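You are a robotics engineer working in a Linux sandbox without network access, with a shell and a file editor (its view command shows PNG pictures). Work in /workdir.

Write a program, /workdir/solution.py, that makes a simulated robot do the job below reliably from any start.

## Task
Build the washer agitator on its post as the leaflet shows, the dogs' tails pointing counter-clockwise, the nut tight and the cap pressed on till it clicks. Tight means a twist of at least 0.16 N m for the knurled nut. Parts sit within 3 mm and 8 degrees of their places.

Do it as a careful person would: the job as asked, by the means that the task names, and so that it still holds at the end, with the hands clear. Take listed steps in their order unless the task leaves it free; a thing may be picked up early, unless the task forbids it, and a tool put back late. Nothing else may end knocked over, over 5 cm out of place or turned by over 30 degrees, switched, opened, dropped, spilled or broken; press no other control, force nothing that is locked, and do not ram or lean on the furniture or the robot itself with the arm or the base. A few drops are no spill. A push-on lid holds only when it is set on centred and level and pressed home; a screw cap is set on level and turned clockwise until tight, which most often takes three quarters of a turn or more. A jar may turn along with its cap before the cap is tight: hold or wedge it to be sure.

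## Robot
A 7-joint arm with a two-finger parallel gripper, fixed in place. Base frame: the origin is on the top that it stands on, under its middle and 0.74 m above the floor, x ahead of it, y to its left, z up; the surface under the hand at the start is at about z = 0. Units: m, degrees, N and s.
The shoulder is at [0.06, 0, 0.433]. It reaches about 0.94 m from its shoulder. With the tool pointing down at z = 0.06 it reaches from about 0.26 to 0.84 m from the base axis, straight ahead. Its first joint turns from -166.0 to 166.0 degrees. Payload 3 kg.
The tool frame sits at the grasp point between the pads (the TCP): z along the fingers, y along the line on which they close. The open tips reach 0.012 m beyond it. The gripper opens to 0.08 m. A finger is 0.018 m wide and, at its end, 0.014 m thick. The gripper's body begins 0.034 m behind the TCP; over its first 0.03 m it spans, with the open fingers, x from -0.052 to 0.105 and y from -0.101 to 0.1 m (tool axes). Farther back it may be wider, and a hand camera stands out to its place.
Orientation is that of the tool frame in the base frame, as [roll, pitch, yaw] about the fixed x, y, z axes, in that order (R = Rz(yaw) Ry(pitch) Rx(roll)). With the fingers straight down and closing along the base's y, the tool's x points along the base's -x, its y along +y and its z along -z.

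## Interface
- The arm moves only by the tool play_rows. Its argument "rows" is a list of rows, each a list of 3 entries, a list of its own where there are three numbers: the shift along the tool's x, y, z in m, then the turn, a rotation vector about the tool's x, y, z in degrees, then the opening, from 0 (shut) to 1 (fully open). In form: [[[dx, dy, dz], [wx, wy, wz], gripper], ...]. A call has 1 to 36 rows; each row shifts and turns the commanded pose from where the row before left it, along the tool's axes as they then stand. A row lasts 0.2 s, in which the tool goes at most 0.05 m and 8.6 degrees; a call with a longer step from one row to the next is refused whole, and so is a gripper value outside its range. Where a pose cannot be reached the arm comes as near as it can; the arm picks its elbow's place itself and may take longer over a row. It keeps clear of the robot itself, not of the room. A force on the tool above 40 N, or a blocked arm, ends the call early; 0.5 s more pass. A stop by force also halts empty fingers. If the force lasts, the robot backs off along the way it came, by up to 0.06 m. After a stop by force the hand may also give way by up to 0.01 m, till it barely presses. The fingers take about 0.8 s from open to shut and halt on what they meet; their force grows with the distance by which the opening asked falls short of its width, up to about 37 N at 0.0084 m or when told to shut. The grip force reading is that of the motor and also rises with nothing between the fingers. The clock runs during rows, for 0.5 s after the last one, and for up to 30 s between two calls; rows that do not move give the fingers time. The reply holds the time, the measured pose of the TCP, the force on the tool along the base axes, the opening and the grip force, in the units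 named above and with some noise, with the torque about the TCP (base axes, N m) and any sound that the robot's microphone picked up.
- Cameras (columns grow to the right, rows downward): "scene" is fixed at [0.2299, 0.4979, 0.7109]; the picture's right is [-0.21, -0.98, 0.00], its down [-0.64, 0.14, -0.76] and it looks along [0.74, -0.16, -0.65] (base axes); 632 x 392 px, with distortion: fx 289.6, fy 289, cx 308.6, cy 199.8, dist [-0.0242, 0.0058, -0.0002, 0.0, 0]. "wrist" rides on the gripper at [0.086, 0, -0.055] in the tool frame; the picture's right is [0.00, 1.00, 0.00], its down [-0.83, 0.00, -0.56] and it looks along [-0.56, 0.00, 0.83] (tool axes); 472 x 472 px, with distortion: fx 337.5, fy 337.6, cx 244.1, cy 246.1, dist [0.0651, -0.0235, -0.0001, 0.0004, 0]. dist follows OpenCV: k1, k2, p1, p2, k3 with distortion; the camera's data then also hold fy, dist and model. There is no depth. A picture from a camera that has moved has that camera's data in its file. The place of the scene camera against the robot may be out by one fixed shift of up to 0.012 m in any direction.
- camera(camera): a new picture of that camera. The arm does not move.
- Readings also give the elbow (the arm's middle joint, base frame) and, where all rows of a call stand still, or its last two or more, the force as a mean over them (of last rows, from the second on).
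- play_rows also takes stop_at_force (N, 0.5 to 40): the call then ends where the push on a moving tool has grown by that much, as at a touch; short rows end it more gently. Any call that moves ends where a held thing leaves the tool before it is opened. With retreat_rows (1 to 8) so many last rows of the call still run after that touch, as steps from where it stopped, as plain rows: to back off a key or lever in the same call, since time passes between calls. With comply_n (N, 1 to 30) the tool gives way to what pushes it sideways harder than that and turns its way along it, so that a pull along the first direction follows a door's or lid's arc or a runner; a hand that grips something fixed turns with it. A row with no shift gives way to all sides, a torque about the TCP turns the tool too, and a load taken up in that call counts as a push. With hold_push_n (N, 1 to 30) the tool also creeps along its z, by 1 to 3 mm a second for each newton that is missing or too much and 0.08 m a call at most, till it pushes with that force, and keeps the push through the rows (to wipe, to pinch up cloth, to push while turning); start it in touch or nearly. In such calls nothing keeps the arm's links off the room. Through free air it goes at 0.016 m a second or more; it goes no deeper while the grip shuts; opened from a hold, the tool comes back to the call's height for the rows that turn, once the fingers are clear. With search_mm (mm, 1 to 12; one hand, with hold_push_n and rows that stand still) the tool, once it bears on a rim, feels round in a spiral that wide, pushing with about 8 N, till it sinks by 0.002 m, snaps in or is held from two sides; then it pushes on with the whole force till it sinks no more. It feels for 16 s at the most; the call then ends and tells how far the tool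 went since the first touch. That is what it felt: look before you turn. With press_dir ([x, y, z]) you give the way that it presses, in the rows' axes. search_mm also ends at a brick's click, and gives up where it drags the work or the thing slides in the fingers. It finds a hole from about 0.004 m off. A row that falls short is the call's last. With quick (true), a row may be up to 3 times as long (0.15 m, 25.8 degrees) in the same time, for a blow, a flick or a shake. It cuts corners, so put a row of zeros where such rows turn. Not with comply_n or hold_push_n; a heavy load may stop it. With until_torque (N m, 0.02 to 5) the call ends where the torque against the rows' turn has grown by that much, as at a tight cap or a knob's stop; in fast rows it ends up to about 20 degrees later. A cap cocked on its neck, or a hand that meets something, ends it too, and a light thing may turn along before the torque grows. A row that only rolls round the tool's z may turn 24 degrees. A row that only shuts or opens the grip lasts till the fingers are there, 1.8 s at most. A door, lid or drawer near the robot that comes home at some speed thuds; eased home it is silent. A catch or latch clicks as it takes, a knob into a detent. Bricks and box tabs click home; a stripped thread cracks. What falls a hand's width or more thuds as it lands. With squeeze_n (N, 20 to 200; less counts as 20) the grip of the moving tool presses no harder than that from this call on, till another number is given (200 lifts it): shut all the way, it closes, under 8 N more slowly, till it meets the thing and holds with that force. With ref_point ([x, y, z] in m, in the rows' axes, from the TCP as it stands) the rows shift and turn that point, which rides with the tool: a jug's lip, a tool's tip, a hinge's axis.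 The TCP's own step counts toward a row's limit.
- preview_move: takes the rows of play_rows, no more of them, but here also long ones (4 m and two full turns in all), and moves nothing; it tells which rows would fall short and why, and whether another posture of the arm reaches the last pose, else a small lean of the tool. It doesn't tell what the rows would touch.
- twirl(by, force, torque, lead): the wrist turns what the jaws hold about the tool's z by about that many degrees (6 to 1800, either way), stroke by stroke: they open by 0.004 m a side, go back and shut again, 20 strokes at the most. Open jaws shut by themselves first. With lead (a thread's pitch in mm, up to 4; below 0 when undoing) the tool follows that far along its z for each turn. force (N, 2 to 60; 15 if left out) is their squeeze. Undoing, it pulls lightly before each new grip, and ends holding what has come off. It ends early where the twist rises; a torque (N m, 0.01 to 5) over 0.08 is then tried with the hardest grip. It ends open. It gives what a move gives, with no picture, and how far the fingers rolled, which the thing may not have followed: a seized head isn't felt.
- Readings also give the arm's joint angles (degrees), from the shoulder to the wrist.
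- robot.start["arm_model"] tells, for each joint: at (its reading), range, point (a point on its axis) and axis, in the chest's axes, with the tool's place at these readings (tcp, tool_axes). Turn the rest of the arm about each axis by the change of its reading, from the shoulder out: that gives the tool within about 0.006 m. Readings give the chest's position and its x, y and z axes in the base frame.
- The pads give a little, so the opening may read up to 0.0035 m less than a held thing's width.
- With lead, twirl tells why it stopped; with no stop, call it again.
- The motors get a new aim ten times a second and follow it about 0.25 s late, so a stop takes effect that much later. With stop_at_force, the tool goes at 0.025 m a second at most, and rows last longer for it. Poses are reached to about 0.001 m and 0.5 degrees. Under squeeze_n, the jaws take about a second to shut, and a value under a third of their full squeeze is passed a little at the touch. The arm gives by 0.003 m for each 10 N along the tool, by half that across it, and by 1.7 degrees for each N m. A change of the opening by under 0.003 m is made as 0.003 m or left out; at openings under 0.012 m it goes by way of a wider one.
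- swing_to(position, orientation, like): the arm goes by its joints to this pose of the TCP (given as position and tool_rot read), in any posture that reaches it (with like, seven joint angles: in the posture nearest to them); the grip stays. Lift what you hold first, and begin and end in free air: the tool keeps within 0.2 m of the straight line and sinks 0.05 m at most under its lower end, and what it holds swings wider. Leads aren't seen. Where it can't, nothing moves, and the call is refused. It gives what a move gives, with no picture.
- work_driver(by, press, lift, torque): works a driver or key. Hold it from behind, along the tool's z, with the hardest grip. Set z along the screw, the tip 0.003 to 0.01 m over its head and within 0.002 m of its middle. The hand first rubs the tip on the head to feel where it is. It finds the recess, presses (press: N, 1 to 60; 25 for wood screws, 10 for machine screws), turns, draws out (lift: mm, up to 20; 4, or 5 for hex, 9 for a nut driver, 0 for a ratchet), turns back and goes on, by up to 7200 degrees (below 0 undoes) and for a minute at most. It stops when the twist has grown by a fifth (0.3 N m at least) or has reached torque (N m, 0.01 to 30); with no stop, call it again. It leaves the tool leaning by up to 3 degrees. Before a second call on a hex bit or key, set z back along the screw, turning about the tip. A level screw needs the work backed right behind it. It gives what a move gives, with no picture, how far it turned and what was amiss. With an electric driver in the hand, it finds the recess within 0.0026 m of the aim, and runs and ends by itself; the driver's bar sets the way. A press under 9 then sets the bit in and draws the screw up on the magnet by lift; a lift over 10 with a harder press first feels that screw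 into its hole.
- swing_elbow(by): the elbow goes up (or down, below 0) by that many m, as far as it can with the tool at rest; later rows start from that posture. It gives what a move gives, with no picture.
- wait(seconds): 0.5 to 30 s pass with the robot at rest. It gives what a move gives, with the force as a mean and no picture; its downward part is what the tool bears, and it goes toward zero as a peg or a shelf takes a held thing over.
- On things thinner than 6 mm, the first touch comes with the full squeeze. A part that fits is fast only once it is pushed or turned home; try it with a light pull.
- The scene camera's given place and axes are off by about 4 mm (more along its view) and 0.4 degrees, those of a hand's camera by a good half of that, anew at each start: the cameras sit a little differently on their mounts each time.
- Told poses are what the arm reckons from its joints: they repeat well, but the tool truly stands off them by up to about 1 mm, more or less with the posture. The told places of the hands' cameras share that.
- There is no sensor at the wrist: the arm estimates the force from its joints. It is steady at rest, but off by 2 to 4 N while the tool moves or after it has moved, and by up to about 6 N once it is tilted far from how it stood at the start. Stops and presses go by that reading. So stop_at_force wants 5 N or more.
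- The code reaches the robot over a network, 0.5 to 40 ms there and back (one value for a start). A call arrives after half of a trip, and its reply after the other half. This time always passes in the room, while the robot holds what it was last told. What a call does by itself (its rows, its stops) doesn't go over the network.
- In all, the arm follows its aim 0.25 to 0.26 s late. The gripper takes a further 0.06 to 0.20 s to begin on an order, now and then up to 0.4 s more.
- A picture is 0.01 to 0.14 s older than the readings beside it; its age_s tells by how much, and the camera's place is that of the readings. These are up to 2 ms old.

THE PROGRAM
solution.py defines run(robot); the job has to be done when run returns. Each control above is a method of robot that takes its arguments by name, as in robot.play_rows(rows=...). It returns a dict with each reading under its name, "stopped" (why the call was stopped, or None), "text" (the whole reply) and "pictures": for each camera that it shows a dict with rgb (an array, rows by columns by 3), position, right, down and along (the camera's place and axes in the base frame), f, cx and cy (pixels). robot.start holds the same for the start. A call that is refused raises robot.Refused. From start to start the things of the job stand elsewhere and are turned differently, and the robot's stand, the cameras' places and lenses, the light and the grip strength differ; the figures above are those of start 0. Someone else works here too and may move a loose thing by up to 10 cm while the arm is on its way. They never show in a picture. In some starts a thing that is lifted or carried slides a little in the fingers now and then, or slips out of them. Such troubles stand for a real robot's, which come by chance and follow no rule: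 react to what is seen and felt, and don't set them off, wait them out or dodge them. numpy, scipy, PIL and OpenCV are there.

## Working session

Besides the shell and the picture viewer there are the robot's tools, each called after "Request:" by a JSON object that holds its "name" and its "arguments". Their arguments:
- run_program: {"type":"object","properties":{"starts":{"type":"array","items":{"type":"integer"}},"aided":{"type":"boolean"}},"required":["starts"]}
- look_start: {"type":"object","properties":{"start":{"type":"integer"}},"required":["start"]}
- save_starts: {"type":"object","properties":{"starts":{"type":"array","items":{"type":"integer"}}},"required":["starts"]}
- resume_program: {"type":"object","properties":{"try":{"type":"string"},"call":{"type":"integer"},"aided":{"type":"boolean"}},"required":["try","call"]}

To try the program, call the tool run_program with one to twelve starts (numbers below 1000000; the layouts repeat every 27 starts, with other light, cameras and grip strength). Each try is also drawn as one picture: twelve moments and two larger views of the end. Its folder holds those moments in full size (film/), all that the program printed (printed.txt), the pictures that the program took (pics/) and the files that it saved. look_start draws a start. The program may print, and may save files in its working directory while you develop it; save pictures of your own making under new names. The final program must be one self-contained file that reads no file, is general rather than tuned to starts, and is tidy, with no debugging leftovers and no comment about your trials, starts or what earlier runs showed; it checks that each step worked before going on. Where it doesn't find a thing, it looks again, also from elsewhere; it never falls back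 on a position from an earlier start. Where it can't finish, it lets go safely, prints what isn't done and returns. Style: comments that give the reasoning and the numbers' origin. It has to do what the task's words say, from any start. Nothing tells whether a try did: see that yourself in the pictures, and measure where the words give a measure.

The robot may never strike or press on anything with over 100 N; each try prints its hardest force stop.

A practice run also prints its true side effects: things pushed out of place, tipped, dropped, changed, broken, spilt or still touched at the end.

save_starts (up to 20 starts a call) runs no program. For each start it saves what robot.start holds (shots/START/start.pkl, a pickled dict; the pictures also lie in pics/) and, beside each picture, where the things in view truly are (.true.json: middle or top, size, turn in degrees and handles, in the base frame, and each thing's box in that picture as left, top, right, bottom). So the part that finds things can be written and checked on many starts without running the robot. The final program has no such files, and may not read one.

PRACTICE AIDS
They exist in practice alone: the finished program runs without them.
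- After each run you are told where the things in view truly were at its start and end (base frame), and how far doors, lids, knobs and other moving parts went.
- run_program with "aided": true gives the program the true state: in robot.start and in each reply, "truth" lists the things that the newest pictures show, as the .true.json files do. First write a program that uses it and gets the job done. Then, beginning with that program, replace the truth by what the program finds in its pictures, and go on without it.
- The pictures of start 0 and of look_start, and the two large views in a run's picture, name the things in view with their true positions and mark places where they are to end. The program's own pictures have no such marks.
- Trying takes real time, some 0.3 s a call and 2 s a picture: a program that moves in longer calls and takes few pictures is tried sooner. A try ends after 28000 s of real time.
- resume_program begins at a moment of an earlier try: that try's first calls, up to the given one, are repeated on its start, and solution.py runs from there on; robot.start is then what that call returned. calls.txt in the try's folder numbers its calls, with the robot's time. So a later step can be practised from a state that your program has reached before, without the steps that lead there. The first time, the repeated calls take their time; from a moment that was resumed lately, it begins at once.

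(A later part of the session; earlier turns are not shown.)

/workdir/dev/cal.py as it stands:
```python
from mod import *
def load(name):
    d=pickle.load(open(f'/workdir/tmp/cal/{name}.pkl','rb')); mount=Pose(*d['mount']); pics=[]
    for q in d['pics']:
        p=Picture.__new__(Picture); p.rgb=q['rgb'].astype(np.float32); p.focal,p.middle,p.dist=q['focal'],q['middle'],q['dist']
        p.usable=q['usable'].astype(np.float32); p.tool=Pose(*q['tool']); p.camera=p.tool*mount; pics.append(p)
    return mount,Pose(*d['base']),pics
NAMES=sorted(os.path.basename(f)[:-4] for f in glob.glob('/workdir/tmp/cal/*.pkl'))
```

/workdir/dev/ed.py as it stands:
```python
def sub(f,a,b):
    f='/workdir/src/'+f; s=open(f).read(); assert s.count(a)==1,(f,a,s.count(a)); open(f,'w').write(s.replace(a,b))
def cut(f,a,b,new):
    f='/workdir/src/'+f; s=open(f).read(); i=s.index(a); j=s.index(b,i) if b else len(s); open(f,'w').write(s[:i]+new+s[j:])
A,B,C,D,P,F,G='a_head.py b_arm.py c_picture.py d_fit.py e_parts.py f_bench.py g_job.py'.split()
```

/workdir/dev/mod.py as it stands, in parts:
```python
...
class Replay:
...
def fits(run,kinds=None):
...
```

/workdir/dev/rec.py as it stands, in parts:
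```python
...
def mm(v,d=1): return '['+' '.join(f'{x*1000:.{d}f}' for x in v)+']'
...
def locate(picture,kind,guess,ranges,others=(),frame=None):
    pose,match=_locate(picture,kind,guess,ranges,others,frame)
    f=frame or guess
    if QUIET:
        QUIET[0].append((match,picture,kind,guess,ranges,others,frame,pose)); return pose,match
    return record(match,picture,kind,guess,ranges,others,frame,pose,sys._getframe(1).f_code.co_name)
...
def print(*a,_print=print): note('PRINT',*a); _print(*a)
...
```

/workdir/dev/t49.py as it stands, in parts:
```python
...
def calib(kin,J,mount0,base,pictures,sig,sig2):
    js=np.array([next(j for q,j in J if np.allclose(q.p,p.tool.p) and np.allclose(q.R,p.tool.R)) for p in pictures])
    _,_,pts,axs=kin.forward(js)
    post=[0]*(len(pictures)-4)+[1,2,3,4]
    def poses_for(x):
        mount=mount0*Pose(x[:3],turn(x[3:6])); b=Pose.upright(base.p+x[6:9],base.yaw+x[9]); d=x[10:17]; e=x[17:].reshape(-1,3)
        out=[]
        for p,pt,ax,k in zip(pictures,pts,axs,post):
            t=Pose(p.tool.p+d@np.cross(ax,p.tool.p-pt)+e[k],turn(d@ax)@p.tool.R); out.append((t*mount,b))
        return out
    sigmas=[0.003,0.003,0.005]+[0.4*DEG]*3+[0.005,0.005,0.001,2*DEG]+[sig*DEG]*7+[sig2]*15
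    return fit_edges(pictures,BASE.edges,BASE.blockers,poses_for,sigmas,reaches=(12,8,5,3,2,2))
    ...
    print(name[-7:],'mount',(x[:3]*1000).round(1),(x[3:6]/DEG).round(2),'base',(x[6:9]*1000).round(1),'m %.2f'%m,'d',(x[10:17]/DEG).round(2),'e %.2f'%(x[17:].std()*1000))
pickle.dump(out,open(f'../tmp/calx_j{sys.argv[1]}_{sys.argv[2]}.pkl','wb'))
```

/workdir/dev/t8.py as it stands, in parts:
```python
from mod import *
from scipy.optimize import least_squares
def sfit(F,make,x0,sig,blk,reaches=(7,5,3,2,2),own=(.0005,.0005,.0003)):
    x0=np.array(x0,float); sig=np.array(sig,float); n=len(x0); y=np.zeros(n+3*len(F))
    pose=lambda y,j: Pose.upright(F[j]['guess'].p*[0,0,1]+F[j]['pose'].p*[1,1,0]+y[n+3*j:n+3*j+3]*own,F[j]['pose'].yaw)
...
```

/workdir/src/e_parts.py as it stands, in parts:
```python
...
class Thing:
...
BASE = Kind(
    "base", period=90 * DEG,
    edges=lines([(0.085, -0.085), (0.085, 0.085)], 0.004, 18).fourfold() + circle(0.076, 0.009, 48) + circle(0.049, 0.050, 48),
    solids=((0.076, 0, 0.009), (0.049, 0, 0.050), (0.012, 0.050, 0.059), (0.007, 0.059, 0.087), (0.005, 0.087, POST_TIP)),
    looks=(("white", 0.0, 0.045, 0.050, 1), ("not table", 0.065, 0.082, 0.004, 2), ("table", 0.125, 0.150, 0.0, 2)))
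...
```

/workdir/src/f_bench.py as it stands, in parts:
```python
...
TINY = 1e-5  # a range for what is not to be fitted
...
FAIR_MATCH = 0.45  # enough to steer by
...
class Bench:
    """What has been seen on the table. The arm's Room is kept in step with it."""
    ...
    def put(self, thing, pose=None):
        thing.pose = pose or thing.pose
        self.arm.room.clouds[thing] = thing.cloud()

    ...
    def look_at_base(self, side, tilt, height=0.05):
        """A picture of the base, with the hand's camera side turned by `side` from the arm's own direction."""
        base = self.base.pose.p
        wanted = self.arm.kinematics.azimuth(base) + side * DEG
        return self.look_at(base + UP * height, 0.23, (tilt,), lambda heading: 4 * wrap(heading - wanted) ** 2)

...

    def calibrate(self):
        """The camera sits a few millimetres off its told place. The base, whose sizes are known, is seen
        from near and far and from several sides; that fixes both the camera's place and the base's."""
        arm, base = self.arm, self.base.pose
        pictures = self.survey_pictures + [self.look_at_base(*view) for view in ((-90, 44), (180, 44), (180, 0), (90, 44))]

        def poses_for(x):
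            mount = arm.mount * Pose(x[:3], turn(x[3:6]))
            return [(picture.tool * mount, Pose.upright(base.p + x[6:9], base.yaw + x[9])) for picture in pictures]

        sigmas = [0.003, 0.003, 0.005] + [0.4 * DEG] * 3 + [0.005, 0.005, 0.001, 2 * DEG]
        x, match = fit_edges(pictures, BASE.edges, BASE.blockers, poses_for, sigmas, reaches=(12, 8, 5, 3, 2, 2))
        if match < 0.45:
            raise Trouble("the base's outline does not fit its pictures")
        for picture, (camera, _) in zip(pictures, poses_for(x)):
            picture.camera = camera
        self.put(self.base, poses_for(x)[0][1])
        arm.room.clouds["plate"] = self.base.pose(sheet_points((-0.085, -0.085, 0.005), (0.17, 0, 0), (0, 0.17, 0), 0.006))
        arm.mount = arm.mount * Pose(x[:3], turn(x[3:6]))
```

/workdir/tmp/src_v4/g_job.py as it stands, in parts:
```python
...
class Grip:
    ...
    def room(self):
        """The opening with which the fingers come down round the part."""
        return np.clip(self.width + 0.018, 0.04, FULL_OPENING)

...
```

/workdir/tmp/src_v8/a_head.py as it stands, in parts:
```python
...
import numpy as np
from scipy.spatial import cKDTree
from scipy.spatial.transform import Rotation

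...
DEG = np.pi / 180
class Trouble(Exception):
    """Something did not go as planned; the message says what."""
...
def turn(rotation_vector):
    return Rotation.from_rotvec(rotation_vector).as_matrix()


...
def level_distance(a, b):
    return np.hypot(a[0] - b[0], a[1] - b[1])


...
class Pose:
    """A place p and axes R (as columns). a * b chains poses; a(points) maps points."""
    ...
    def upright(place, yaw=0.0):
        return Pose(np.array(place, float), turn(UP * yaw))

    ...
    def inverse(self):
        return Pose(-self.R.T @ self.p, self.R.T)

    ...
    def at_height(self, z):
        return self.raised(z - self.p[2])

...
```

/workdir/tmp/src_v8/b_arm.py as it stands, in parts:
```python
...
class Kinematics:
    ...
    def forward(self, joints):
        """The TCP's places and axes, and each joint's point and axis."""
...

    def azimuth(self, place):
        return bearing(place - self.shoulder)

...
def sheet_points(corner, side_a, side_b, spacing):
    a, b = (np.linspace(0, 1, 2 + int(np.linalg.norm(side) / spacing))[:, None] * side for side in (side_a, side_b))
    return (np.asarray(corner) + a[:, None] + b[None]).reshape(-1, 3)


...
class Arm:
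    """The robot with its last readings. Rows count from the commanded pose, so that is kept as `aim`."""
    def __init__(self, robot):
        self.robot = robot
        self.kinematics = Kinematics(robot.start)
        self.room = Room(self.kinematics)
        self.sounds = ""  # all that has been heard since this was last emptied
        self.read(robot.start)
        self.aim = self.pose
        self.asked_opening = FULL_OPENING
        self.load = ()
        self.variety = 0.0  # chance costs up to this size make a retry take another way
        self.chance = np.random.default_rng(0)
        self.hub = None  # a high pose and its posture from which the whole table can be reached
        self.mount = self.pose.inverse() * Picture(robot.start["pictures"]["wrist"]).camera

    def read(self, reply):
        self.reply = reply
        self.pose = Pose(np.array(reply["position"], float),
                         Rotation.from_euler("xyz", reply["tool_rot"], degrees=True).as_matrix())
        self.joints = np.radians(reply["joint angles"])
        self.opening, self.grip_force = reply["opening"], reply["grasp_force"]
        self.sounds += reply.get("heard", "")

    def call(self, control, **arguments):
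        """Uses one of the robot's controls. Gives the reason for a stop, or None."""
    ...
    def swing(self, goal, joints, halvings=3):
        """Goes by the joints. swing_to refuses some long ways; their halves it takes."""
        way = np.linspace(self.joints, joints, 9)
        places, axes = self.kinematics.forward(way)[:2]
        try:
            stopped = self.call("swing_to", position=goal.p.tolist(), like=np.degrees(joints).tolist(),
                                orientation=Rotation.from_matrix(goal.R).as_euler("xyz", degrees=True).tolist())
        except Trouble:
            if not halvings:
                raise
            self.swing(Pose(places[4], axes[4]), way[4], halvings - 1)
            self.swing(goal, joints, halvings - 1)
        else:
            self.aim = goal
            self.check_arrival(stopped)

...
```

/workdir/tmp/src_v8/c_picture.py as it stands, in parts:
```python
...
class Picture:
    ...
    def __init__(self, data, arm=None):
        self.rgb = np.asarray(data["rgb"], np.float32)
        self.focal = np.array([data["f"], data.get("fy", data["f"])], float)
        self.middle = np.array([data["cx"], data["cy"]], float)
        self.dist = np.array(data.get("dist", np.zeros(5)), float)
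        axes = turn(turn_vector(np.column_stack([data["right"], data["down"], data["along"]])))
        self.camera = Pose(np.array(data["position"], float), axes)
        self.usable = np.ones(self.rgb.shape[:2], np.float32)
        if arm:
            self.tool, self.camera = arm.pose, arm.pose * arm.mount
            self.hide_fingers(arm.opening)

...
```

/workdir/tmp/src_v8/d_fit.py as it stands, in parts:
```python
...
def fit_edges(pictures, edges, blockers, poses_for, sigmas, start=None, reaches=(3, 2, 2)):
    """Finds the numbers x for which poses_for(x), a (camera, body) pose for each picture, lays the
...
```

```bash
cd /workdir/dev; cat rec.py | head -60; cat > t50.py <<'E'
from cal import *
import sys
X0=pickle.load(open('../tmp/calx_0.000001.pkl','rb')); X1=pickle.load(open('../tmp/calx_j0.1_0.000001.pkl','rb'))
TN={'cap':'agitator cap'}
res={k:[] for k in ('old','mount','full')}; per={}
for name in NAMES[int(sys.argv[1])::2]:
    r=Replay(name); a=Arm(r); kin=a.kinematics; mount0=a.mount; J={}
    for k,(nm,kw,rep) in enumerate(r.log):
        if isinstance(rep,str): continue
        if nm=='camera': J[k]=a.joints
        else: a.read(rep)
    for f in fits(name,['bearing ring','ratchet cam','dog keeper','knurled nut','cap']):
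        if f['match']<0.6 or abs(f['pose'].p[2])>0.004 or f['pose'].lean>1e-3 or not f['truth']: continue
        t=[t for t in f['truth'] if t['name']==TN.get(f['kind'].name,f['kind'].name)]
        if not t or t[0]['foot_top_z'][0]>0.001: continue
        p=f['picture']; j=J[f['k']]; tp=np.array([*t[0]['centre'][:2],0.]); 
        if level_distance(tp,f['pose'].p)>0.008: continue
        for key in res:
            x=X0[name] if key=='old' else X1[name]; m=mount0*Pose(x[:3],turn(x[3:6])); tool=p.tool
            if key=='full':
                P,R=kin.forward(np.array([j,j+x[10:17]]))[:2]; tool=Pose(P[1],R[1])*Pose(P[0],R[0]).inverse()*tool
            p.camera=tool*m
            g=f['pose'].at_height(x[8]); q,mm=locate(p,f['kind'],g,(0.004,0.004,TINY,TINY,TINY,3*DEG if f['kind'].period else TINY),f['others'])
            res[key].append((int(name[-2:]),np.linalg.norm(p.camera.p-q.p),*((q.p-tp)[:2]*1000)))
pickle.dump(res,open(f'../tmp/res{sys.argv[1]}.pkl','wb'))
E
(python3 t50.py 0 & python3 t50.py 1; wait); python3 - <<'E'
import pickle,numpy as np
R=[pickle.load(open(f'/workdir/tmp/res{i}.pkl','rb')) for i in (0,1)]
for k in R[0]:
    a=np.array(R[0][k]+R[1][k]); e=np.hypot(a[:,2],a[:,3]); far=a[:,1]>0.2
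    print(k,len(a),'rms far %.2f near %.2f'%(np.sqrt(np.mean(e[far]**2)),np.sqrt(np.mean(e[~far]**2))),'max %.2f'%e.max(),'mean',a[:,2:].mean(0).round(2),{s:round(float(np.sqrt(np.mean(e[a[:,0]==s]**2))),2) for s in (67,66,78,64,71,79,55)})
E
```

```text
# ---- development wrapper: records every reply ----
import pickle, time, traceback, os
np.set_printoptions(precision=4,suppress=True,linewidth=170)
LOG=[]
def note(*a):
    LOG.append(' '.join(str(x) for x in a))
def mm(v,d=1): return '['+' '.join(f'{x*1000:.{d}f}' for x in v)+']'
STD=('t','stops so far','position','tool_rot','wrist_force','ft_torque','opening','grasp_force','joint angles','elbow','chest position','chest axes','mean force',"joints allow a turn about the tool's z of")
class Recorder:
    def __init__(self,robot):
        self._r=robot; self.start=robot.start; self.Refused=robot.Refused; self.log=[('start',{},robot.start)]
    def __getattr__(self,name):
        def call(**kw):
            try: r=getattr(self._r,name)(**kw)
            except self._r.Refused as e:
                self.log.append((name,kw,str(e))); note('REFUSED',name,e); raise
            self.log.append((name,kw,r))
            if name!='camera':
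                extra=' | '.join(l for l in r['text'].split('\n') if l.split(':')[0] not in STD)
                note(f"  #{len(self.log)-1} {name[:5]} {len(kw.get('rows',[]))}",{k:v for k,v in kw.items() if k not in('rows','position','orientation','like','press_dir')} or '',
                     f"t{r.get('t')} p{mm(r['position'])} F{r['wrist_force']} o{r['opening']*1000:.1f} g{r['grasp_force']}", np.round(r['joint angles']).astype(int).tolist() if name=='swing_to' else '',extra.replace('the force on the tool changed by as much as was asked; the commanded pose now lies on the row\'s line, as far along as the tool got','TOUCH')[:400])
            return r
        return call
_locate=locate
SHOTS=[]; FITS=[]
import sys
_look=Arm.look
def _l(self):
    p=_look(self); p.k=len(REC.log)-1; return p
Arm.look=_l
def locate(picture,kind,guess,ranges,others=(),frame=None):
    pose,match=_locate(picture,kind,guess,ranges,others,frame)
    f=frame or guess
    if QUIET:
        QUIET[0].append((match,picture,kind,guess,ranges,others,frame,pose)); return pose,match
    return record(match,picture,kind,guess,ranges,others,frame,pose,sys._getframe(1).f_code.co_name)
QUIET=[]
_bm=Bench.measure
def _m(self,thing,picture,postures,*a):
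    QUIET.append([])
    try: r=_bm(self,thing,picture,postures,*a)
    finally: got=QUIET.pop()
    if got:
        best=max(got,key=lambda g:g[0]); record(*best,'bench_measure')
        if len(postures)>1: LOG[-1]+=' postures '+' '.join(f'{max(g[0] for g in got if g[2] is k):.2f}' for k in postures)
    return r
Bench.measure=_m
def record(match,picture,kind,guess,ranges,others,frame,pose,who):
    f=frame or guess
    note(f" L{len(SHOTS)} #{len(REC.log)-1} {kind.name[-6:]} m{match:.2f} p{mm(pose.p)} yaw{pose.yaw/DEG:.1f} lean{pose.lean/DEG:.1f} d{mm((pose.p-guess.p)@f.R)} r{(turn_vector(pose.R@guess.R.T)@f.R/DEG).round(1)}")
    sh=in_sight(picture,pose,kind.edges,[b for t in others for b in t.kind.blockers(t.pose)]+kind.blockers(pose))
    tp=lambda q: None if q is None else (q.p,q.R)
    FITS.append(dict(k=getattr(picture,'k',None),camera=tp(picture.camera),usable=np.packbits(picture.usable>0.5),tool=tp(picture.tool),kind=kind.name,guess=tp(guess),ranges=ranges,others=[(t.kind.name,tp(t.pose)) for t in others],frame=tp(frame),pose=tp(pose),match=match,who=who))
    im=cv2.resize(picture.rgb.astype(np.uint8),None,fx=2,fy=2,interpolation=cv2.INTER_CUBIC)
    if len(sh.points):
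        px,n=pixels_and_normals(picture,pose,sh); off,w=nearest_edges(picture,px,n,2)
        for p,o,ww in zip(px,off,w):
            cv2.circle(im,tuple(np.round(((p+0.5)*2-0.5)*4).astype(int).tolist()),6,(0,255,0) if (abs(o)<1 and ww>0.1) else (255,0,0),-1,cv2.LINE_AA,2)
old 509 rms far 0.94 near 0.93 max 3.42 mean [-0.08  0.1 ] {67: 2.09, 66: 1.52, 78: 1.25, 64: 0.65, 71: 0.8, 79: 0.82, 55: 0.72}
mount 509 rms far 0.90 near 0.93 max 2.71 mean [-0.03  0.09] {67: 1.44, 66: 1.71, 78: 0.83, 64: 0.64, 71: 1.17, 79: 0.86, 55: 0.97}
full 509 rms far 0.91 near 0.99 max 2.72 mean [-0.16 -0.09] {67: 0.61, 66: 1.1, 78: 1.22, 64: 0.45, 71: 1.69, 79: 1.64, 55: 1.22}
```

```bash
cd /workdir/dev; sed -i 's/\*((q.p-tp)\[:2\]\*1000)))/*((q.p-tp)[:2]*1000),hash((name,tuple(tp)))%1000003))/' t50.py; sed -i "s/X1=pickle.load(open('..\/tmp\/calx_j0.1_0.000001.pkl'/X1=pickle.load(open('..\/tmp\/calx_'+sys.argv[2]+'.pkl'/" t50.py
cat > t51.py <<'E'
import pickle,numpy as np
R=[pickle.load(open(f'/workdir/tmp/res{i}.pkl','rb')) for i in (0,1)]
for k in R[0]:
    a=np.array(R[0][k]+R[1][k]); e=np.hypot(a[:,2],a[:,3]); d=[]
    for g in np.unique(a[:,4]):
        b=a[a[:,4]==g]
        if len(b)>1: d+=[(b[0,0],np.hypot(*(x[2:4]-b[-1,2:4]))) for x in b[:-1]]
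    d=np.array(d)
    print(k,'abs rms %.2f'%np.sqrt(np.mean(e**2)),'view-to-view rms %.2f max %.2f'%(np.sqrt(np.mean(d[:,1]**2)),d[:,1].max()),{s:round(float(np.sqrt(np.mean(d[d[:,0]==s,1]**2))),2) for s in (67,66,78,64,71,79,55)})
E
(python3 t50.py 0 j0.1_0.000001 & python3 t50.py 1 j0.1_0.000001; wait); python3 t51.py;  (python3 t50.py 0 j0.1_0.0002 & python3 t50.py 1 j0.1_0.0002; wait); python3 t51.py
```

```text
old abs rms 0.93 view-to-view rms 0.79 max 4.94 {67: 2.08, 66: 0.7, 78: 0.94, 64: 0.79, 71: 1.01, 79: 0.52, 55: 0.7}
mount abs rms 0.91 view-to-view rms 0.77 max 2.91 {67: 1.32, 66: 0.86, 78: 0.63, 64: 0.67, 71: 1.4, 79: 0.58, 55: 1.11}
full abs rms 0.96 view-to-view rms 0.58 max 2.95 {67: 0.38, 66: 0.45, 78: 0.36, 64: 0.52, 71: 1.31, 79: 0.47, 55: 0.76}
old abs rms 0.93 view-to-view rms 0.79 max 4.94 {67: 2.08, 66: 0.7, 78: 0.94, 64: 0.79, 71: 1.01, 79: 0.52, 55: 0.7}
mount abs rms 0.89 view-to-view rms 0.73 max 2.74 {67: 1.21, 66: 0.83, 78: 0.61, 64: 0.67, 71: 1.31, 79: 0.61, 55: 1.1}
full abs rms 0.84 view-to-view rms 0.55 max 2.78 {67: 0.4, 66: 0.41, 78: 0.31, 64: 0.46, 71: 1.24, 79: 0.37, 55: 0.76}
```

```bash
cd /workdir/dev; sed -i 's/\[sig\*DEG\]\*7/[sig*DEG]*4+[float(os.environ.get("W",sig))*DEG]*3/; s/calx_j{sys.argv\[1\]}_{sys.argv\[2\]}/calx_j{sys.argv[1]}_{sys.argv[2]}{os.environ.get("W","")}/' t49.py
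(python3 t49.py 0.05 0.000001 > ../tmp/o2.txt 2>&1 & W=0.1 python3 t49.py 0.03 0.000001 > ../tmp/o3.txt 2>&1; wait); grep -h 'start67\|start71' ../tmp/o2.txt ../tmp/o3.txt; python3 t48.py j0.05_0.000001 j0.03_0.0000010.1 | tail -2; for t in j0.05_0.000001 j0.03_0.0000010.1; do (python3 t50.py 0 $t & python3 t50.py 1 $t; wait); python3 t51.py | tail -1; done
```

```text
start67 mount [ 0.2 -0.9  0.3] [ 0.16 -0.35  0.14] base [-3.6  2.  -0.5] m 0.87 d [-0.   -0.01  0.03 -0.01 -0.11  0.24  0.  ] e 0.00
start71 mount [ 0.  -0.6  2.3] [-0.07 -0.05 -0.15] base [-1.9 -1.3 -0.6] m 0.84 d [ 0.    0.03 -0.    0.07  0.04 -0.02 -0.  ] e 0.00
start67 mount [ 0.1 -1.3  0.2] [ 0.12 -0.28  0.02] base [-3.9  2.1 -0.3] m 0.86 d [-0.    0.    0.02  0.01 -0.09  0.24  0.  ] e 0.00
start67 mount [-0.1 -0.8  0.3] [ 0.17 -0.24  0.01] base [-3.6  1.7 -0.2] m 0.88 d [-0.   -0.01  0.   -0.03 -0.14  0.29  0.01] e 0.00
start71 mount [ 0.  -0.7  2.5] [-0.06 -0.06 -0.14] base [-1.3 -1.1 -0.5] m 0.82 d [ 0.    0.01 -0.    0.03  0.05 -0.01 -0.  ] e 0.00
start67 mount [ 0.2 -1.3  0. ] [ 0.11 -0.26 -0.06] base [-3.8  1.7 -0.1] m 0.87 d [-0.   -0.   -0.01 -0.02 -0.14  0.27  0.01] e 0.00
j0.05_0.000001 mean z,y,width,roll [ 9.2771  0.1683 66.8966 -0.0711] sd [0.2878 0.2048 0.3104 0.0983] max [0.6789 0.5499 0.7192 0.2207] ['71', '58', '56', '61']
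j0.03_0.0000010.1 mean z,y,width,roll [ 9.2933  0.1688 66.8909 -0.0742] sd [0.2624 0.2052 0.316  0.103 ] max [0.6806 0.5248 0.7292 0.2354] ['73', '58', '56', '60']
full abs rms 0.83 view-to-view rms 0.57 max 2.63 {67: 0.56, 66: 0.47, 78: 0.35, 64: 0.55, 71: 1.2, 79: 0.45, 55: 0.76}
full abs rms 0.74 view-to-view rms 0.55 max 2.30 {67: 0.48, 66: 0.42, 78: 0.45, 64: 0.51, 71: 1.06, 79: 0.45, 55: 0.77}
```

```bash
cd /workdir/dev; cp -r ../src ../tmp/src_v9; python3 - <<'E'
from ed import *
sub(B,'''    def azimuth(self, place):''','''    def stand_off(self, joints, offsets):
        """What takes a told pose to the true one, if the joints truly stand at these offsets from their readings."""
        read, true = (Pose(p, R) for p, R in zip(*self.forward(np.array([joints, joints + offsets]))[:2]))
        return true * read.inverse()

    def azimuth(self, place):''')
sub(B,'''        self.read(robot.start)
        self.aim = self.pose
''','''        self.joint_offsets = np.zeros(7)  # found by Bench.calibrate
        self.read(robot.start)
        self.aim = self.pose
''')
sub(B,'''        self.pose = Pose(np.array(reply["position"], float),
                         Rotation.from_euler("xyz", reply["tool_rot"], degrees=True).as_matrix())
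        self.joints = np.radians(reply["joint angles"])
''','''        self.joints = np.radians(reply["joint angles"])
        told = Pose(np.array(reply["position"], float), Rotation.from_euler("xyz", reply["tool_rot"], degrees=True).as_matrix())
        self.pose = self.kinematics.stand_off(self.joints, self.joint_offsets) * told
''')
sub(B,'''        try:
            stopped = self.call("swing_to", position=goal.p.tolist(), like=np.degrees(joints).tolist(),
                                orientation=Rotation.from_matrix(goal.R).as_euler("xyz", degrees=True).tolist())
''','''        told = self.kinematics.stand_off(joints, self.joint_offsets).inverse() * goal
        try:
            stopped = self.call("swing_to", position=told.p.tolist(), like=np.degrees(joints).tolist(),
                                orientation=Rotation.from_matrix(told.R).as_euler("xyz", degrees=True).tolist())
''')
sub(C,'''            self.tool, self.camera = arm.pose, arm.pose * arm.mount
''','''            self.joints, self.tool, self.camera = arm.joints, arm.pose, arm.pose * arm.mount
''')
s=open(F).read(); i=s.index('    def calibrate(self):')
open(F,'w').write(s[:i]+'''    def calibrate(self):
        """The camera sits a few millimetres off its told place, and the tool about one. The base, whose sizes are
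        known, is seen from near and far and from several sides. That gives the camera's place on the hand (six
        numbers), the base's on the table (four) and the offsets of the joints (seven)."""
        arm, base = self.arm, self.base.pose
        pictures = self.survey_pictures + [self.look_at_base(*view) for view in ((-90, 44), (180, 44), (180, 0), (90, 44))]

        def mount_for(x):
            return arm.mount * Pose(x[:3], turn(x[3:6]))

        def poses_for(x):
            pose = Pose.upright(base.p + x[6:9], base.yaw + x[9])
            return [(arm.kinematics.stand_off(picture.joints, x[10:]) * picture.tool * mount_for(x), pose) for picture in pictures]

        # An offset of 0.03 degrees in the shoulder or elbow, or of 0.1 in the wrist, moves the tool by about 0.4 mm.
        sigmas = [0.003, 0.003, 0.005] + [0.4 * DEG] * 3 + [0.005, 0.005, 0.001, 2 * DEG] + [0.03 * DEG] * 4 + [0.1 * DEG] * 3
        x, match = fit_edges(pictures, BASE.edges, BASE.blockers, poses_for, sigmas, reaches=(12, 8, 5, 3, 2, 2))
        if match < FAIR_MATCH:
            raise Trouble("the base's outline does not fit its pictures")
        for picture, (camera, pose) in zip(pictures, poses_for(x)):
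            picture.camera = camera
        self.put(self.base, pose)
        arm.room.clouds["plate"] = pose(sheet_points((-0.085, -0.085, 0.005), (0.17, 0, 0), (0, 0.17, 0), 0.006))
        arm.mount, arm.joint_offsets = mount_for(x), arm.joint_offsets + x[10:]
''')
E
cat > t52.py <<'E'
# convergence of the calibration from perturbed starting values
from cal import *
import sys,time
rng=np.random.default_rng(int(sys.argv[1]))
for name in NAMES[int(sys.argv[1])::2]:
    mount,base,pics=load(name)
    r=Replay(name); a=Arm(r); J=[]
    for k,(nm,kw,rep) in enumerate(r.log[:60]):
        if isinstance(rep,str): continue
        if nm=='camera': J.append((a.pose,a.joints))
        else: a.read(rep)
    for p in pics: p.joints=next(j for q,j in J if np.allclose(q.p,p.tool.p) and np.allclose(q.R,p.tool.R))
    def go(m0):
        b=Bench(a); a.mount=m0; a.joint_offsets=np.zeros(7)
        for p in pics: p.camera=p.tool*m0
        pose,match=max((locate(p,BASE,base,(0.012,0.012,0.002,TINY,TINY,4*DEG)) for p in pics[:6:2]),key=lambda f:f[1])
        b.base=Thing(BASE,pose.at_height(0)); b.survey_pictures=pics[:-4]; it=iter(pics[-4:]); b.look_at_base=lambda *v: next(it)
        try: b.calibrate()
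        except Trouble as e: return None
        return a.mount,b.base.pose
    t=time.time(); m1,b1=go(mount); out=[]; t=time.time()-t
    for i in range(4):
        d=Pose(rng.normal(0,1,3)*[0.003,0.003,0.004],turn(rng.normal(0,0.35*DEG,3))); g=go(m1*d)
        if g is None: out.append('FAIL'); continue
        tcp=(g[0]*m1.inverse()).p
        out.append('%.1f/%.1f(%.0f)'%(np.linalg.norm(tcp)*1000,np.linalg.norm(g[1].p-b1.p)*1000,np.linalg.norm(d.p)*1000))
    print(name[-7:],'z %.1f'%(b1.p[2]*1000),*out,'%.0fs'%t,flush=True)
E
(python3 t52.py 0 > ../tmp/o1.txt 2>&1 & python3 t52.py 1 > ../tmp/o2.txt 2>&1; wait); cat ../tmp/o1.txt ../tmp/o2.txt
```

```text
start54 z 0.3 0.1/0.0(3) 0.2/0.0(6) FAIL 0.2/0.0(3) 0s
start56 z -0.2 0.1/0.0(4) 0.0/0.0(3) 0.2/0.0(4) FAIL 0s
start58 z -0.4 FAIL 0.1/0.0(4) 0.1/0.0(8) FAIL 0s
start60 z -0.0 0.5/0.1(8) 1.8/1.2(6) 0.3/0.0(5) 0.2/0.0(5) 0s
start62 z 0.2 0.1/0.0(6) 0.1/0.0(5) FAIL 0.1/0.0(6) 0s
start64 z -0.9 0.0/0.0(3) 0.0/0.0(5) 0.1/0.0(4) 0.4/0.1(8) 0s
start66 z 0.5 0.8/0.3(8) 0.2/0.0(4) 0.2/0.1(5) 0.4/0.1(7) 0s
start68 z 0.0 FAIL 0.3/0.0(6) 0.1/0.0(4) FAIL 0s
start70 z 0.3 0.3/0.0(3) 0.4/0.1(3) 0.4/0.1(3) 0.2/0.0(8) 0s
start67 z -3.2 FAIL 0.4/0.1(3) 0.2/0.0(4) FAIL 0s
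start73 z 0.3 FAIL FAIL 0.3/0.2(5) FAIL 0s
start75 z 0.2 0.1/0.0(3) FAIL FAIL 0.1/0.0(12) 0s
start77 z 0.5 0.1/0.0(6) 0.2/0.1(4) FAIL 0.1/0.0(2) 0s
start79 z 0.8 0.2/0.0(6) 0.1/0.0(4) 0.1/0.0(3) 0.1/0.0(5) 0s
start55 z -0.1 1.0/0.6(3) 0.1/0.0(3) 0.2/0.0(3) 0.3/0.0(2) 0s
start57 z -0.1 FAIL FAIL 0.0/0.0(5) 0.1/0.0(3) 0s
start59 z -0.0 0.2/0.0(3) 0.1/0.0(6) 0.2/0.0(4) 0.3/0.0(7) 0s
start61 z 0.2 0.0/0.0(3) 0.2/0.0(3) 0.2/0.0(4) 0.1/0.0(3) 0s
start63 z 0.1 0.2/0.0(6) 0.0/0.0(5) 0.3/0.0(6) 0.2/0.0(3) 0s
start65 z 0.4 FAIL 0.2/0.1(5) 0.2/0.1(2) FAIL 0s
start67 z -1.1 2.6/2.6(2) 0.7/0.2(5) 0.4/0.0(9) 2.3/2.4(3) 0s
start69 z 0.3 0.0/0.0(2) 0.1/0.0(6) FAIL 0.1/0.0(7) 0s
start71 z -0.3 0.2/0.0(9) 0.2/0.1(8) FAIL 0.2/0.0(3) 0s
start72 z 0.5 0.0/0.0(2) 0.1/0.0(3) 0.3/0.0(4) 0.1/0.0(6) 0s
start74 z 0.5 0.3/0.1(1) 0.1/0.0(5) 0.1/0.0(4) 0.2/0.0(4) 0s
start76 z 0.6 0.4/0.1(4) FAIL 0.2/0.1(8) 0.2/0.0(4) 0s
start78 z -0.5 0.2/0.0(5) 0.1/0.0(3) 0.2/0.0(3) 0.8/0.0(5) 0s
start80 z 0.1 0.1/0.0(3) FAIL 0.1/0.1(5) 0.1/0.0(4) 0sTraceback (most recent call last):
  File "<stdin>", line 32, in <module>
FileNotFoundError: [Errno 2] No such file or directory: 'f_bench.py'
```

```bash
cd /workdir/dev; cat ed.py; python3 - <<'E'
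F='/workdir/src/f_bench.py'
s=open(F).read(); i=s.index('    def calibrate(self):')
open(F,'w').write(s[:i]+'''    def calibrate(self):
        """The camera sits a few millimetres off its told place, and the tool about one. The base, whose sizes are
        known, is seen from near and far and from several sides. That gives the camera's place on the hand (six
        numbers), the base's on the table (four) and the offsets of the joints (seven)."""
        arm, base = self.arm, self.base.pose
        pictures = self.survey_pictures + [self.look_at_base(*view) for view in ((-90, 44), (180, 44), (180, 0), (90, 44))]

        def mount_for(x):
            return arm.mount * Pose(x[:3], turn(x[3:6]))

        def poses_for(x):
            pose = Pose.upright(base.p + x[6:9], base.yaw + x[9])
            return [(arm.kinematics.stand_off(picture.joints, x[10:]) * picture.tool * mount_for(x), pose) for picture in pictures]

        # An offset of 0.03 degrees in the shoulder or elbow, or of 0.1 in the wrist, moves the tool by about 0.4 mm.
        sigmas = [0.003, 0.003, 0.005] + [0.4 * DEG] * 3 + [0.005, 0.005, 0.001, 2 * DEG] + [0.03 * DEG] * 4 + [0.1 * DEG] * 3
        x, match = fit_edges(pictures, BASE.edges, BASE.blockers, poses_for, sigmas, reaches=(12, 8, 5, 3, 2, 2))
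        if match < FAIR_MATCH:
            raise Trouble("the base's outline does not fit its pictures")
        for picture, (camera, pose) in zip(pictures, poses_for(x)):
            picture.camera = camera
        self.put(self.base, pose)
        arm.room.clouds["plate"] = pose(sheet_points((-0.085, -0.085, 0.005), (0.17, 0, 0), (0, 0.17, 0), 0.006))
        arm.mount, arm.joint_offsets = mount_for(x), arm.joint_offsets + x[10:]
''')
E
diff -r ../src ../tmp/src_v9 | grep -c '^[<>]'; (python3 t52.py 0 > ../tmp/o1.txt 2>&1 & python3 t52.py 1 > ../tmp/o2.txt 2>&1; wait); cat ../tmp/o1.txt ../tmp/o2.txt
```

```text
def sub(f,a,b):
    f='/workdir/src/'+f; s=open(f).read(); assert s.count(a)==1,(f,a,s.count(a)); open(f,'w').write(s.replace(a,b))
def cut(f,a,b,new):
    f='/workdir/src/'+f; s=open(f).read(); i=s.index(a); j=s.index(b,i) if b else len(s); open(f,'w').write(s[:i]+new+s[j:])
A,B,C,D,P,F,G='a_head.py b_arm.py c_picture.py d_fit.py e_parts.py f_bench.py g_job.py'.split()
42
start54 z 0.3 0.2/0.0(3) 0.3/0.0(6) FAIL 0.2/0.0(3) 1s
start56 z -0.4 0.1/0.1(4) 0.1/0.0(3) 0.1/0.1(4) FAIL 1s
start58 z -0.4 FAIL 2.1/1.0(4) 0.1/0.1(8) FAIL 1s
start60 z 0.1 0.4/0.1(8) 1.1/0.6(6) 0.2/0.1(5) 0.3/0.3(5) 1s
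start62 z 0.3 0.1/0.1(6) 0.1/0.1(5) 1.1/0.7(7) 0.1/0.0(6) 1s
start64 z -0.6 0.1/0.0(3) 0.2/0.2(5) 0.1/0.0(4) 0.2/0.2(8) 1s
start66 z 0.1 0.3/0.1(8) 0.1/0.0(4) 0.2/0.1(5) 0.1/0.0(7) 1s
start68 z 0.0 FAIL 0.2/0.0(6) 0.1/0.0(4) FAIL 1s
start70 z 0.4 0.3/0.0(3) 0.3/0.0(3) 0.3/0.1(3) 0.1/0.0(8) 1s
start67 z -0.1 FAIL 0.1/0.0(3) 0.1/0.1(4) FAIL 1s
start73 z 0.5 FAIL FAIL 0.2/0.0(5) FAIL 1s
start75 z 0.0 0.1/0.0(3) 1.4/1.2(9) FAIL 0.1/0.1(12) 1s
start77 z 0.1 0.0/0.0(6) 0.2/0.2(4) FAIL 0.1/0.0(2) 1s
start79 z 0.6 0.3/0.0(6) 0.1/0.1(4) 0.1/0.0(3) 0.1/0.0(5) 1s
start55 z -0.1 2.3/1.0(3) 0.1/0.0(3) 0.2/0.0(3) 0.2/0.1(2) 1s
start57 z -0.1 FAIL FAIL 0.0/0.0(5) 0.1/0.0(3) 1s
start59 z -0.3 0.2/0.0(3) 0.1/0.0(6) 0.2/0.0(4) 0.3/0.1(7) 1s
start61 z 0.0 0.0/0.0(3) 0.2/0.1(3) 0.2/0.1(4) 0.1/0.1(3) 1s
start63 z -0.1 0.1/0.0(6) 0.0/0.0(5) 0.3/0.1(6) 0.2/0.0(3) 1s
start65 z 0.3 FAIL 0.4/0.2(5) 0.4/0.2(2) FAIL 1s
start67 z -0.2 0.0/0.0(2) 0.3/0.1(5) 0.1/0.0(9) 0.2/0.0(3) 1s
start69 z 0.5 0.1/0.0(2) 0.1/0.0(6) FAIL 0.1/0.0(7) 1s
start71 z -0.5 0.3/0.3(9) 0.3/0.1(8) FAIL 0.1/0.1(3) 1s
start72 z 0.5 0.0/0.0(2) 0.1/0.0(3) 0.3/0.1(4) 0.1/0.0(6) 1s
start74 z 0.5 0.3/0.1(1) 0.0/0.0(5) 0.3/0.1(4) 0.3/0.1(4) 1s
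start76 z 0.5 0.2/0.1(4) FAIL 0.1/0.1(8) 0.1/0.1(4) 1s
start78 z -0.4 0.0/0.0(5) 0.2/0.1(3) 0.1/0.0(3) 0.3/0.0(5) 1s
start80 z -0.1 0.1/0.0(3) FAIL 0.1/0.1(5) 0.1/0.1(4) 1s
```

```bash
cd /workdir/dev; python3 - <<'E'
from ed import *
sub(A,'''from scipy.spatial import cKDTree
''','''from scipy.optimize import least_squares
from scipy.spatial import cKDTree
''')
sub(F,'''        x, match = fit_edges(pictures, BASE.edges, BASE.blockers, poses_for, sigmas, reaches=(12, 8, 5, 3, 2, 2))
''','''        # Each picture by itself gives the base's place to about 1 mm; the fit of all edges starts from those places.
        seen = [picture.camera.inverse()(locate(picture, BASE, base, (0.018, 0.018, 0.012, TINY, TINY, 1 * DEG))[0].p)
                for picture in pictures]

        def misses(x):
            return np.concatenate([x / sigmas] + [(camera.inverse()(pose.p) - place) / 0.001
                                                  for (camera, pose), place in zip(poses_for(x), seen)])

        start = least_squares(misses, np.zeros(len(sigmas)), x_scale=sigmas, loss="soft_l1").x
        x, match = fit_edges(pictures, BASE.edges, BASE.blockers, poses_for, sigmas, start, (5, 3, 2, 2))
''')
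E
time (python3 t52.py 0 > ../tmp/o1.txt 2>&1 & python3 t52.py 1 > ../tmp/o2.txt 2>&1; wait); cat ../tmp/o1.txt ../tmp/o2.txt
```

```text
start54 z 0.3 0.2/0.0(3) 0.3/0.0(6) 0.2/0.1(9) 0.2/0.1(3) 3s
start56 z -0.4 0.1/0.1(4) 0.1/0.0(3) 0.1/0.1(4) 0.1/0.1(5) 3s
start58 z -0.4 0.2/0.1(7) 0.1/0.0(4) 0.1/0.1(8) 0.3/0.2(7) 3s
start60 z 0.1 0.4/0.1(8) 0.1/0.0(6) 0.2/0.1(5) 0.2/0.1(5) 3s
start62 z 0.3 0.1/0.1(6) 0.1/0.1(5) 0.3/0.0(7) 0.1/0.0(6) 3s
start64 z -0.6 0.1/0.0(3) 0.1/0.1(5) 0.1/0.0(4) 0.2/0.0(8) 3s
start66 z 0.1 0.3/0.1(8) 0.1/0.0(4) 0.2/0.1(5) 0.1/0.0(7) 4s
start68 z 0.0 0.0/0.0(7) 0.2/0.0(6) 0.1/0.0(4) 0.1/0.0(5) 2s
start70 z 0.4 0.3/0.0(3) 0.3/0.0(3) 0.3/0.1(3) 0.1/0.0(8) 3s
start67 z -0.1 0.1/0.1(4) 0.1/0.0(3) 0.1/0.1(4) 0.3/0.1(9) 2s
start73 z 0.5 0.2/0.1(5) 0.2/0.1(8) 0.2/0.0(5) 0.1/0.1(8) 3s
start75 z 0.0 0.1/0.0(3) 0.4/0.1(9) 0.0/0.0(6) 0.1/0.1(12) 3s
start77 z 0.1 0.0/0.0(6) 0.2/0.1(4) 0.3/0.1(5) 0.1/0.0(2) 2s
start79 z 0.6 0.3/0.0(6) 0.1/0.1(4) 0.1/0.0(3) 0.1/0.0(5) 2s
start55 z -0.1 0.1/0.1(3) 0.1/0.0(3) 0.2/0.0(3) 0.2/0.1(2) 3s
start57 z -0.1 0.2/0.1(10) 0.1/0.0(7) 0.0/0.0(5) 0.1/0.0(3) 2s
start59 z -0.3 0.2/0.0(3) 0.1/0.0(6) 0.2/0.0(4) 0.3/0.1(7) 3s
start61 z 0.0 0.0/0.0(3) 0.2/0.1(3) 0.2/0.1(4) 0.1/0.1(3) 2s
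start63 z -0.1 0.1/0.0(6) 0.0/0.1(5) 0.3/0.1(6) 0.2/0.0(3) 3s
start65 z 0.2 0.5/0.3(12) 0.4/0.3(5) 0.5/0.3(2) 0.3/0.2(6) 2s
start67 z -0.2 0.0/0.0(2) 0.4/0.1(5) 0.1/0.0(9) 0.2/0.0(3) 3s
start69 z 0.5 0.1/0.0(2) 0.1/0.0(6) 0.2/0.1(4) 0.1/0.0(7) 3s
start71 z -0.5 0.2/0.2(9) 0.3/0.1(8) 0.1/0.1(5) 0.1/0.1(3) 2s
start72 z 0.5 0.0/0.0(2) 0.1/0.0(3) 0.3/0.1(4) 0.1/0.0(6) 2s
start74 z 0.5 0.3/0.1(1) 0.0/0.0(5) 0.3/0.1(4) 0.3/0.1(4) 3s
start76 z 0.5 0.2/0.1(4) 0.1/0.1(10) 0.1/0.1(8) 0.1/0.1(4) 3s
start78 z -0.4 0.0/0.0(5) 0.2/0.1(3) 0.1/0.0(3) 0.3/0.0(5) 2s
start80 z -0.1 0.1/0.0(3) 0.1/0.1(7) 0.1/0.1(5) 0.1/0.1(4) 2s
real	2m56.827s
user	5m19.938s
sys	0m12.090s
```

```bash
cd /workdir; cat dev/build.sh; dev/build.sh dev/rec.py; python3 -c "import ast;ast.parse(open('solution.py').read())"; cd dev; python3 vf.py 039_start7 039_start80 2>&1 | cut -c1-250; grep -n -i "not stayed" -B14 ../runs/039_start79*/notes.txt | cut -c1-200 | head -60
```

```text
#!/bin/bash
# usage: build.sh [extra files] -> solution.py
cd /workdir; cat src/[a-y]_*.py "$@" > solution.py; python3 -m py_compile solution.py && wc -l solution.py
1887 solution.py
039_start72  ring 1/55/0 cam 1/77/0 keeper 1/85/0 nut 1/137/0 camyaw -0 dogs [(-2, 70), (0, 70), (0, 70), (0, 70)] ccw [16, 14, 13, 12]
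039_start73  ring 1/55/0 cam 1/77/0 keeper 0/85/0 nut 1/137/0 camyaw 0 dogs [(0, 70), (0, 70), (0, 70), (0, 70)] ccw [14, 15, 13, 15]
039_start74  ring 0/55/0 cam 1/77/0 keeper 1/85/0 nut 1/137/0 camyaw 0 dogs [(0, 70), (1, 70), (0, 70), (-1, 70)] ccw [13, 13, 15, 16]
039_start75  ring 0/55/0 cam 0/77/0 keeper 1/85/0 nut 0/137/0 camyaw -1 dogs [(0, 70), (0, 70), (0, 70), (-1, 70)] ccw [12, 13, 15, 15]
039_start76  ring 0/55/0 cam 1/77/0 keeper 1/85/0 nut 1/137/0 camyaw 0 dogs [(1, 70), (0, 70), (1, 70), (0, 70)] ccw [13, 17, 14, 12]
039_start77  ring 0/55/0 cam 1/77/0 keeper 1/85/0 nut 0/137/0 camyaw 0 dogs [(1, 70), (1, 70), (1, 70), (3, 70)] ccw [13, 13, 14, 12]
039_start78  ring 2/55/0 cam 1/77/0 keeper 1/85/0 nut 1/137/0 camyaw -1 dogs [(0, 70), (0, 70), (0, 70), (0, 70)] ccw [18, 13, 15, 9]
039_start79  ring 0/55/0 cam 0/77/0 keeper 0/85/0 nut 0/137/0 camyaw -1 dogs [(0, 70), (2, 70), (0, 70), (0, 70)] ccw [15, 12, 14, 14]
039_start80  ring 1/55/0 cam 1/77/0 keeper 1/85/0 nut 1/137/0 camyaw -1 dogs [(-1, 70), (0, 70), (-1, 70), (-1, 70)] ccw [14, 11, 16, 12]
211-  #156 play_ 4 {'hold_push_n': 10, 'search_mm': 2.5} t248.6 p[484.3 113.1 80.1] F[0.8, -0.6, 2.2] o25.2 g20.1  the tool went since the first touch: [0.0003, 0.0032, -0.0139] | stopped in row 4: it
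212- L74 #157 et dog m0.13 p[491.6 112.5 59.5] yaw92.1 lean0.2 d[-0.0 -0.0 -0.0] r[0.  0.  0.1]
213- L75 #157 et dog m0.00 p[491.6 112.5 50.5] yaw92.0 lean0.2 d[0.0 0.0 0.0] r[0. 0. 0.]
214-true_up 
215-  #158 play_ 3  t249.7 p[483.9 113.2 80.4] F[1.6, -0.5, 1.1] o25.2 g19.9  
216-  #159 play_ 1  t250.6 p[483.7 113.2 80.1] F[1.1, -0.7, 1.0] o35.1 g0.0  
217-  #160 play_ 8  t252.8 p[484.4 151.7 138.5] F[0.1, -0.2, -1.0] o35.4 g0.0  
218-  #161 play_ 1  t253.9 p[484.4 151.8 138.5] F[0.1, -0.1, -0.9] o79.8 g0.0  
219-  #162 swing 0  t254.8 p[501.1 118.5 170.2] F[0.1, 1.5, -0.3] o79.8 g0.0 [21, 24, 2, 129, -33, 55, -26] 
220- L76 #163 et cam m0.77 p[490.3 79.9 60.8] yaw-4.5 lean0.0 d[0.3 0.2 0.0] r[-0.   0.  -4.5]
221- L77 #163 et dog m1.00 p[518.6 78.0 64.8] yaw-4.2 lean0.0 d[0.2 -1.9 0.0] r[ 0.  -0.  -4.2]
222- L78 #163 et dog m1.00 p[492.4 107.6 64.8] yaw75.8 lean0.0 d[-0.3 -2.1 0.0] r[  0.   -0.  -14.2]
223- L79 #163 et dog m0.43 p[460.5 78.7 64.8] yaw176.8 lean0.0 d[1.8 1.2 0.0] r[-0.   0.  -3.2]
224- L80 #163 et dog m0.42 p[491.5 49.8 64.8] yaw-93.2 lean0.0 d[2.1 1.2 0.0] r[-0.   0.  -3.2]
225:TROUBLE in set_on: the ratchet dog has not stayed in its place
226:TROUBLE in install: the ratchet dog has not stayed in its place
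227:PRINT Fitting the ratchet dog: the ratchet dog has not stayed in its place.
--
248-set_on 
249-  #176 play_ 3 {'stop_at_force': 6} t270.0 p[484.6 109.0 81.4] F[0.9, 0.2, 2.1] o25.7 g19.9  stopped in row 3: TOUCH
250- L88 #177 et dog m0.85 p[491.4 108.6 64.1] yaw88.1 lean1.2 d[-0.4 0.1 -0.6] r[0.1 1.3 0.3]
251-true_up 
252-  #178 play_ 3  t271.2 p[483.4 108.9 81.6] F[2.0, -0.5, 1.1] o25.7 g19.2  
253-  #179 play_ 1  t272.1 p[483.4 108.9 81.6] F[2.1, -0.4, 0.8] o35.9 g0.0  
254-  #180 play_ 8  t274.2 p[483.3 158.5 131.2] F[1.3, -1.2, -0.2] o35.9 g0.0  
255-  #181 play_ 1  t275.3 p[483.3 158.5 131.1] F[1.3, -1.2, -0.2] o79.3 g0.1  
256-  #182 swing 0  t276.3 p[500.7 118.5 170.4] F[0.8, 1.3, -0.2] o79.3 g0.0 [24, 24, -1, 129, -32, 54, -27] 
257- L89 #183 et cam m0.79 p[489.8 79.7 60.8] yaw-1.5 lean0.0 d[-0.3 0.1 0.0] r[-0.  -0.  -1.5]
258- L90 #183 et dog m1.00 p[518.3 78.5 64.8] yaw-8.0 lean0.0 d[0.6 -1.2 0.0] r[ 0.  0. -8.]
259- L91 #183 et dog m1.00 p[490.6 108.0 64.8] yaw90.3 lean0.0 d[0.3 -0.8 0.0] r[ 0.  -0.   0.3]
260- L92 #183 et dog m0.41 p[460.0 77.0 64.8] yaw-179.7 lean0.0 d[1.8 2.7 0.0] r[-0.   0.   0.3]
261- L93 #183 et dog m0.40 p[488.9 52.8 64.8] yaw-97.5 lean0.0 d[-1.1 -0.8 -0.0] r[ 0.  -0.  -7.5]
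262:TROUBLE in set_on: the ratchet dog has not stayed in its place
263:TROUBLE in resume_on_post: the ratchet dog has not stayed in its place
264:TROUBLE in install: the ratchet dog has not stayed in its place
265:PRINT Fitting the ratchet dog: the ratchet dog has not stayed in its place.
```

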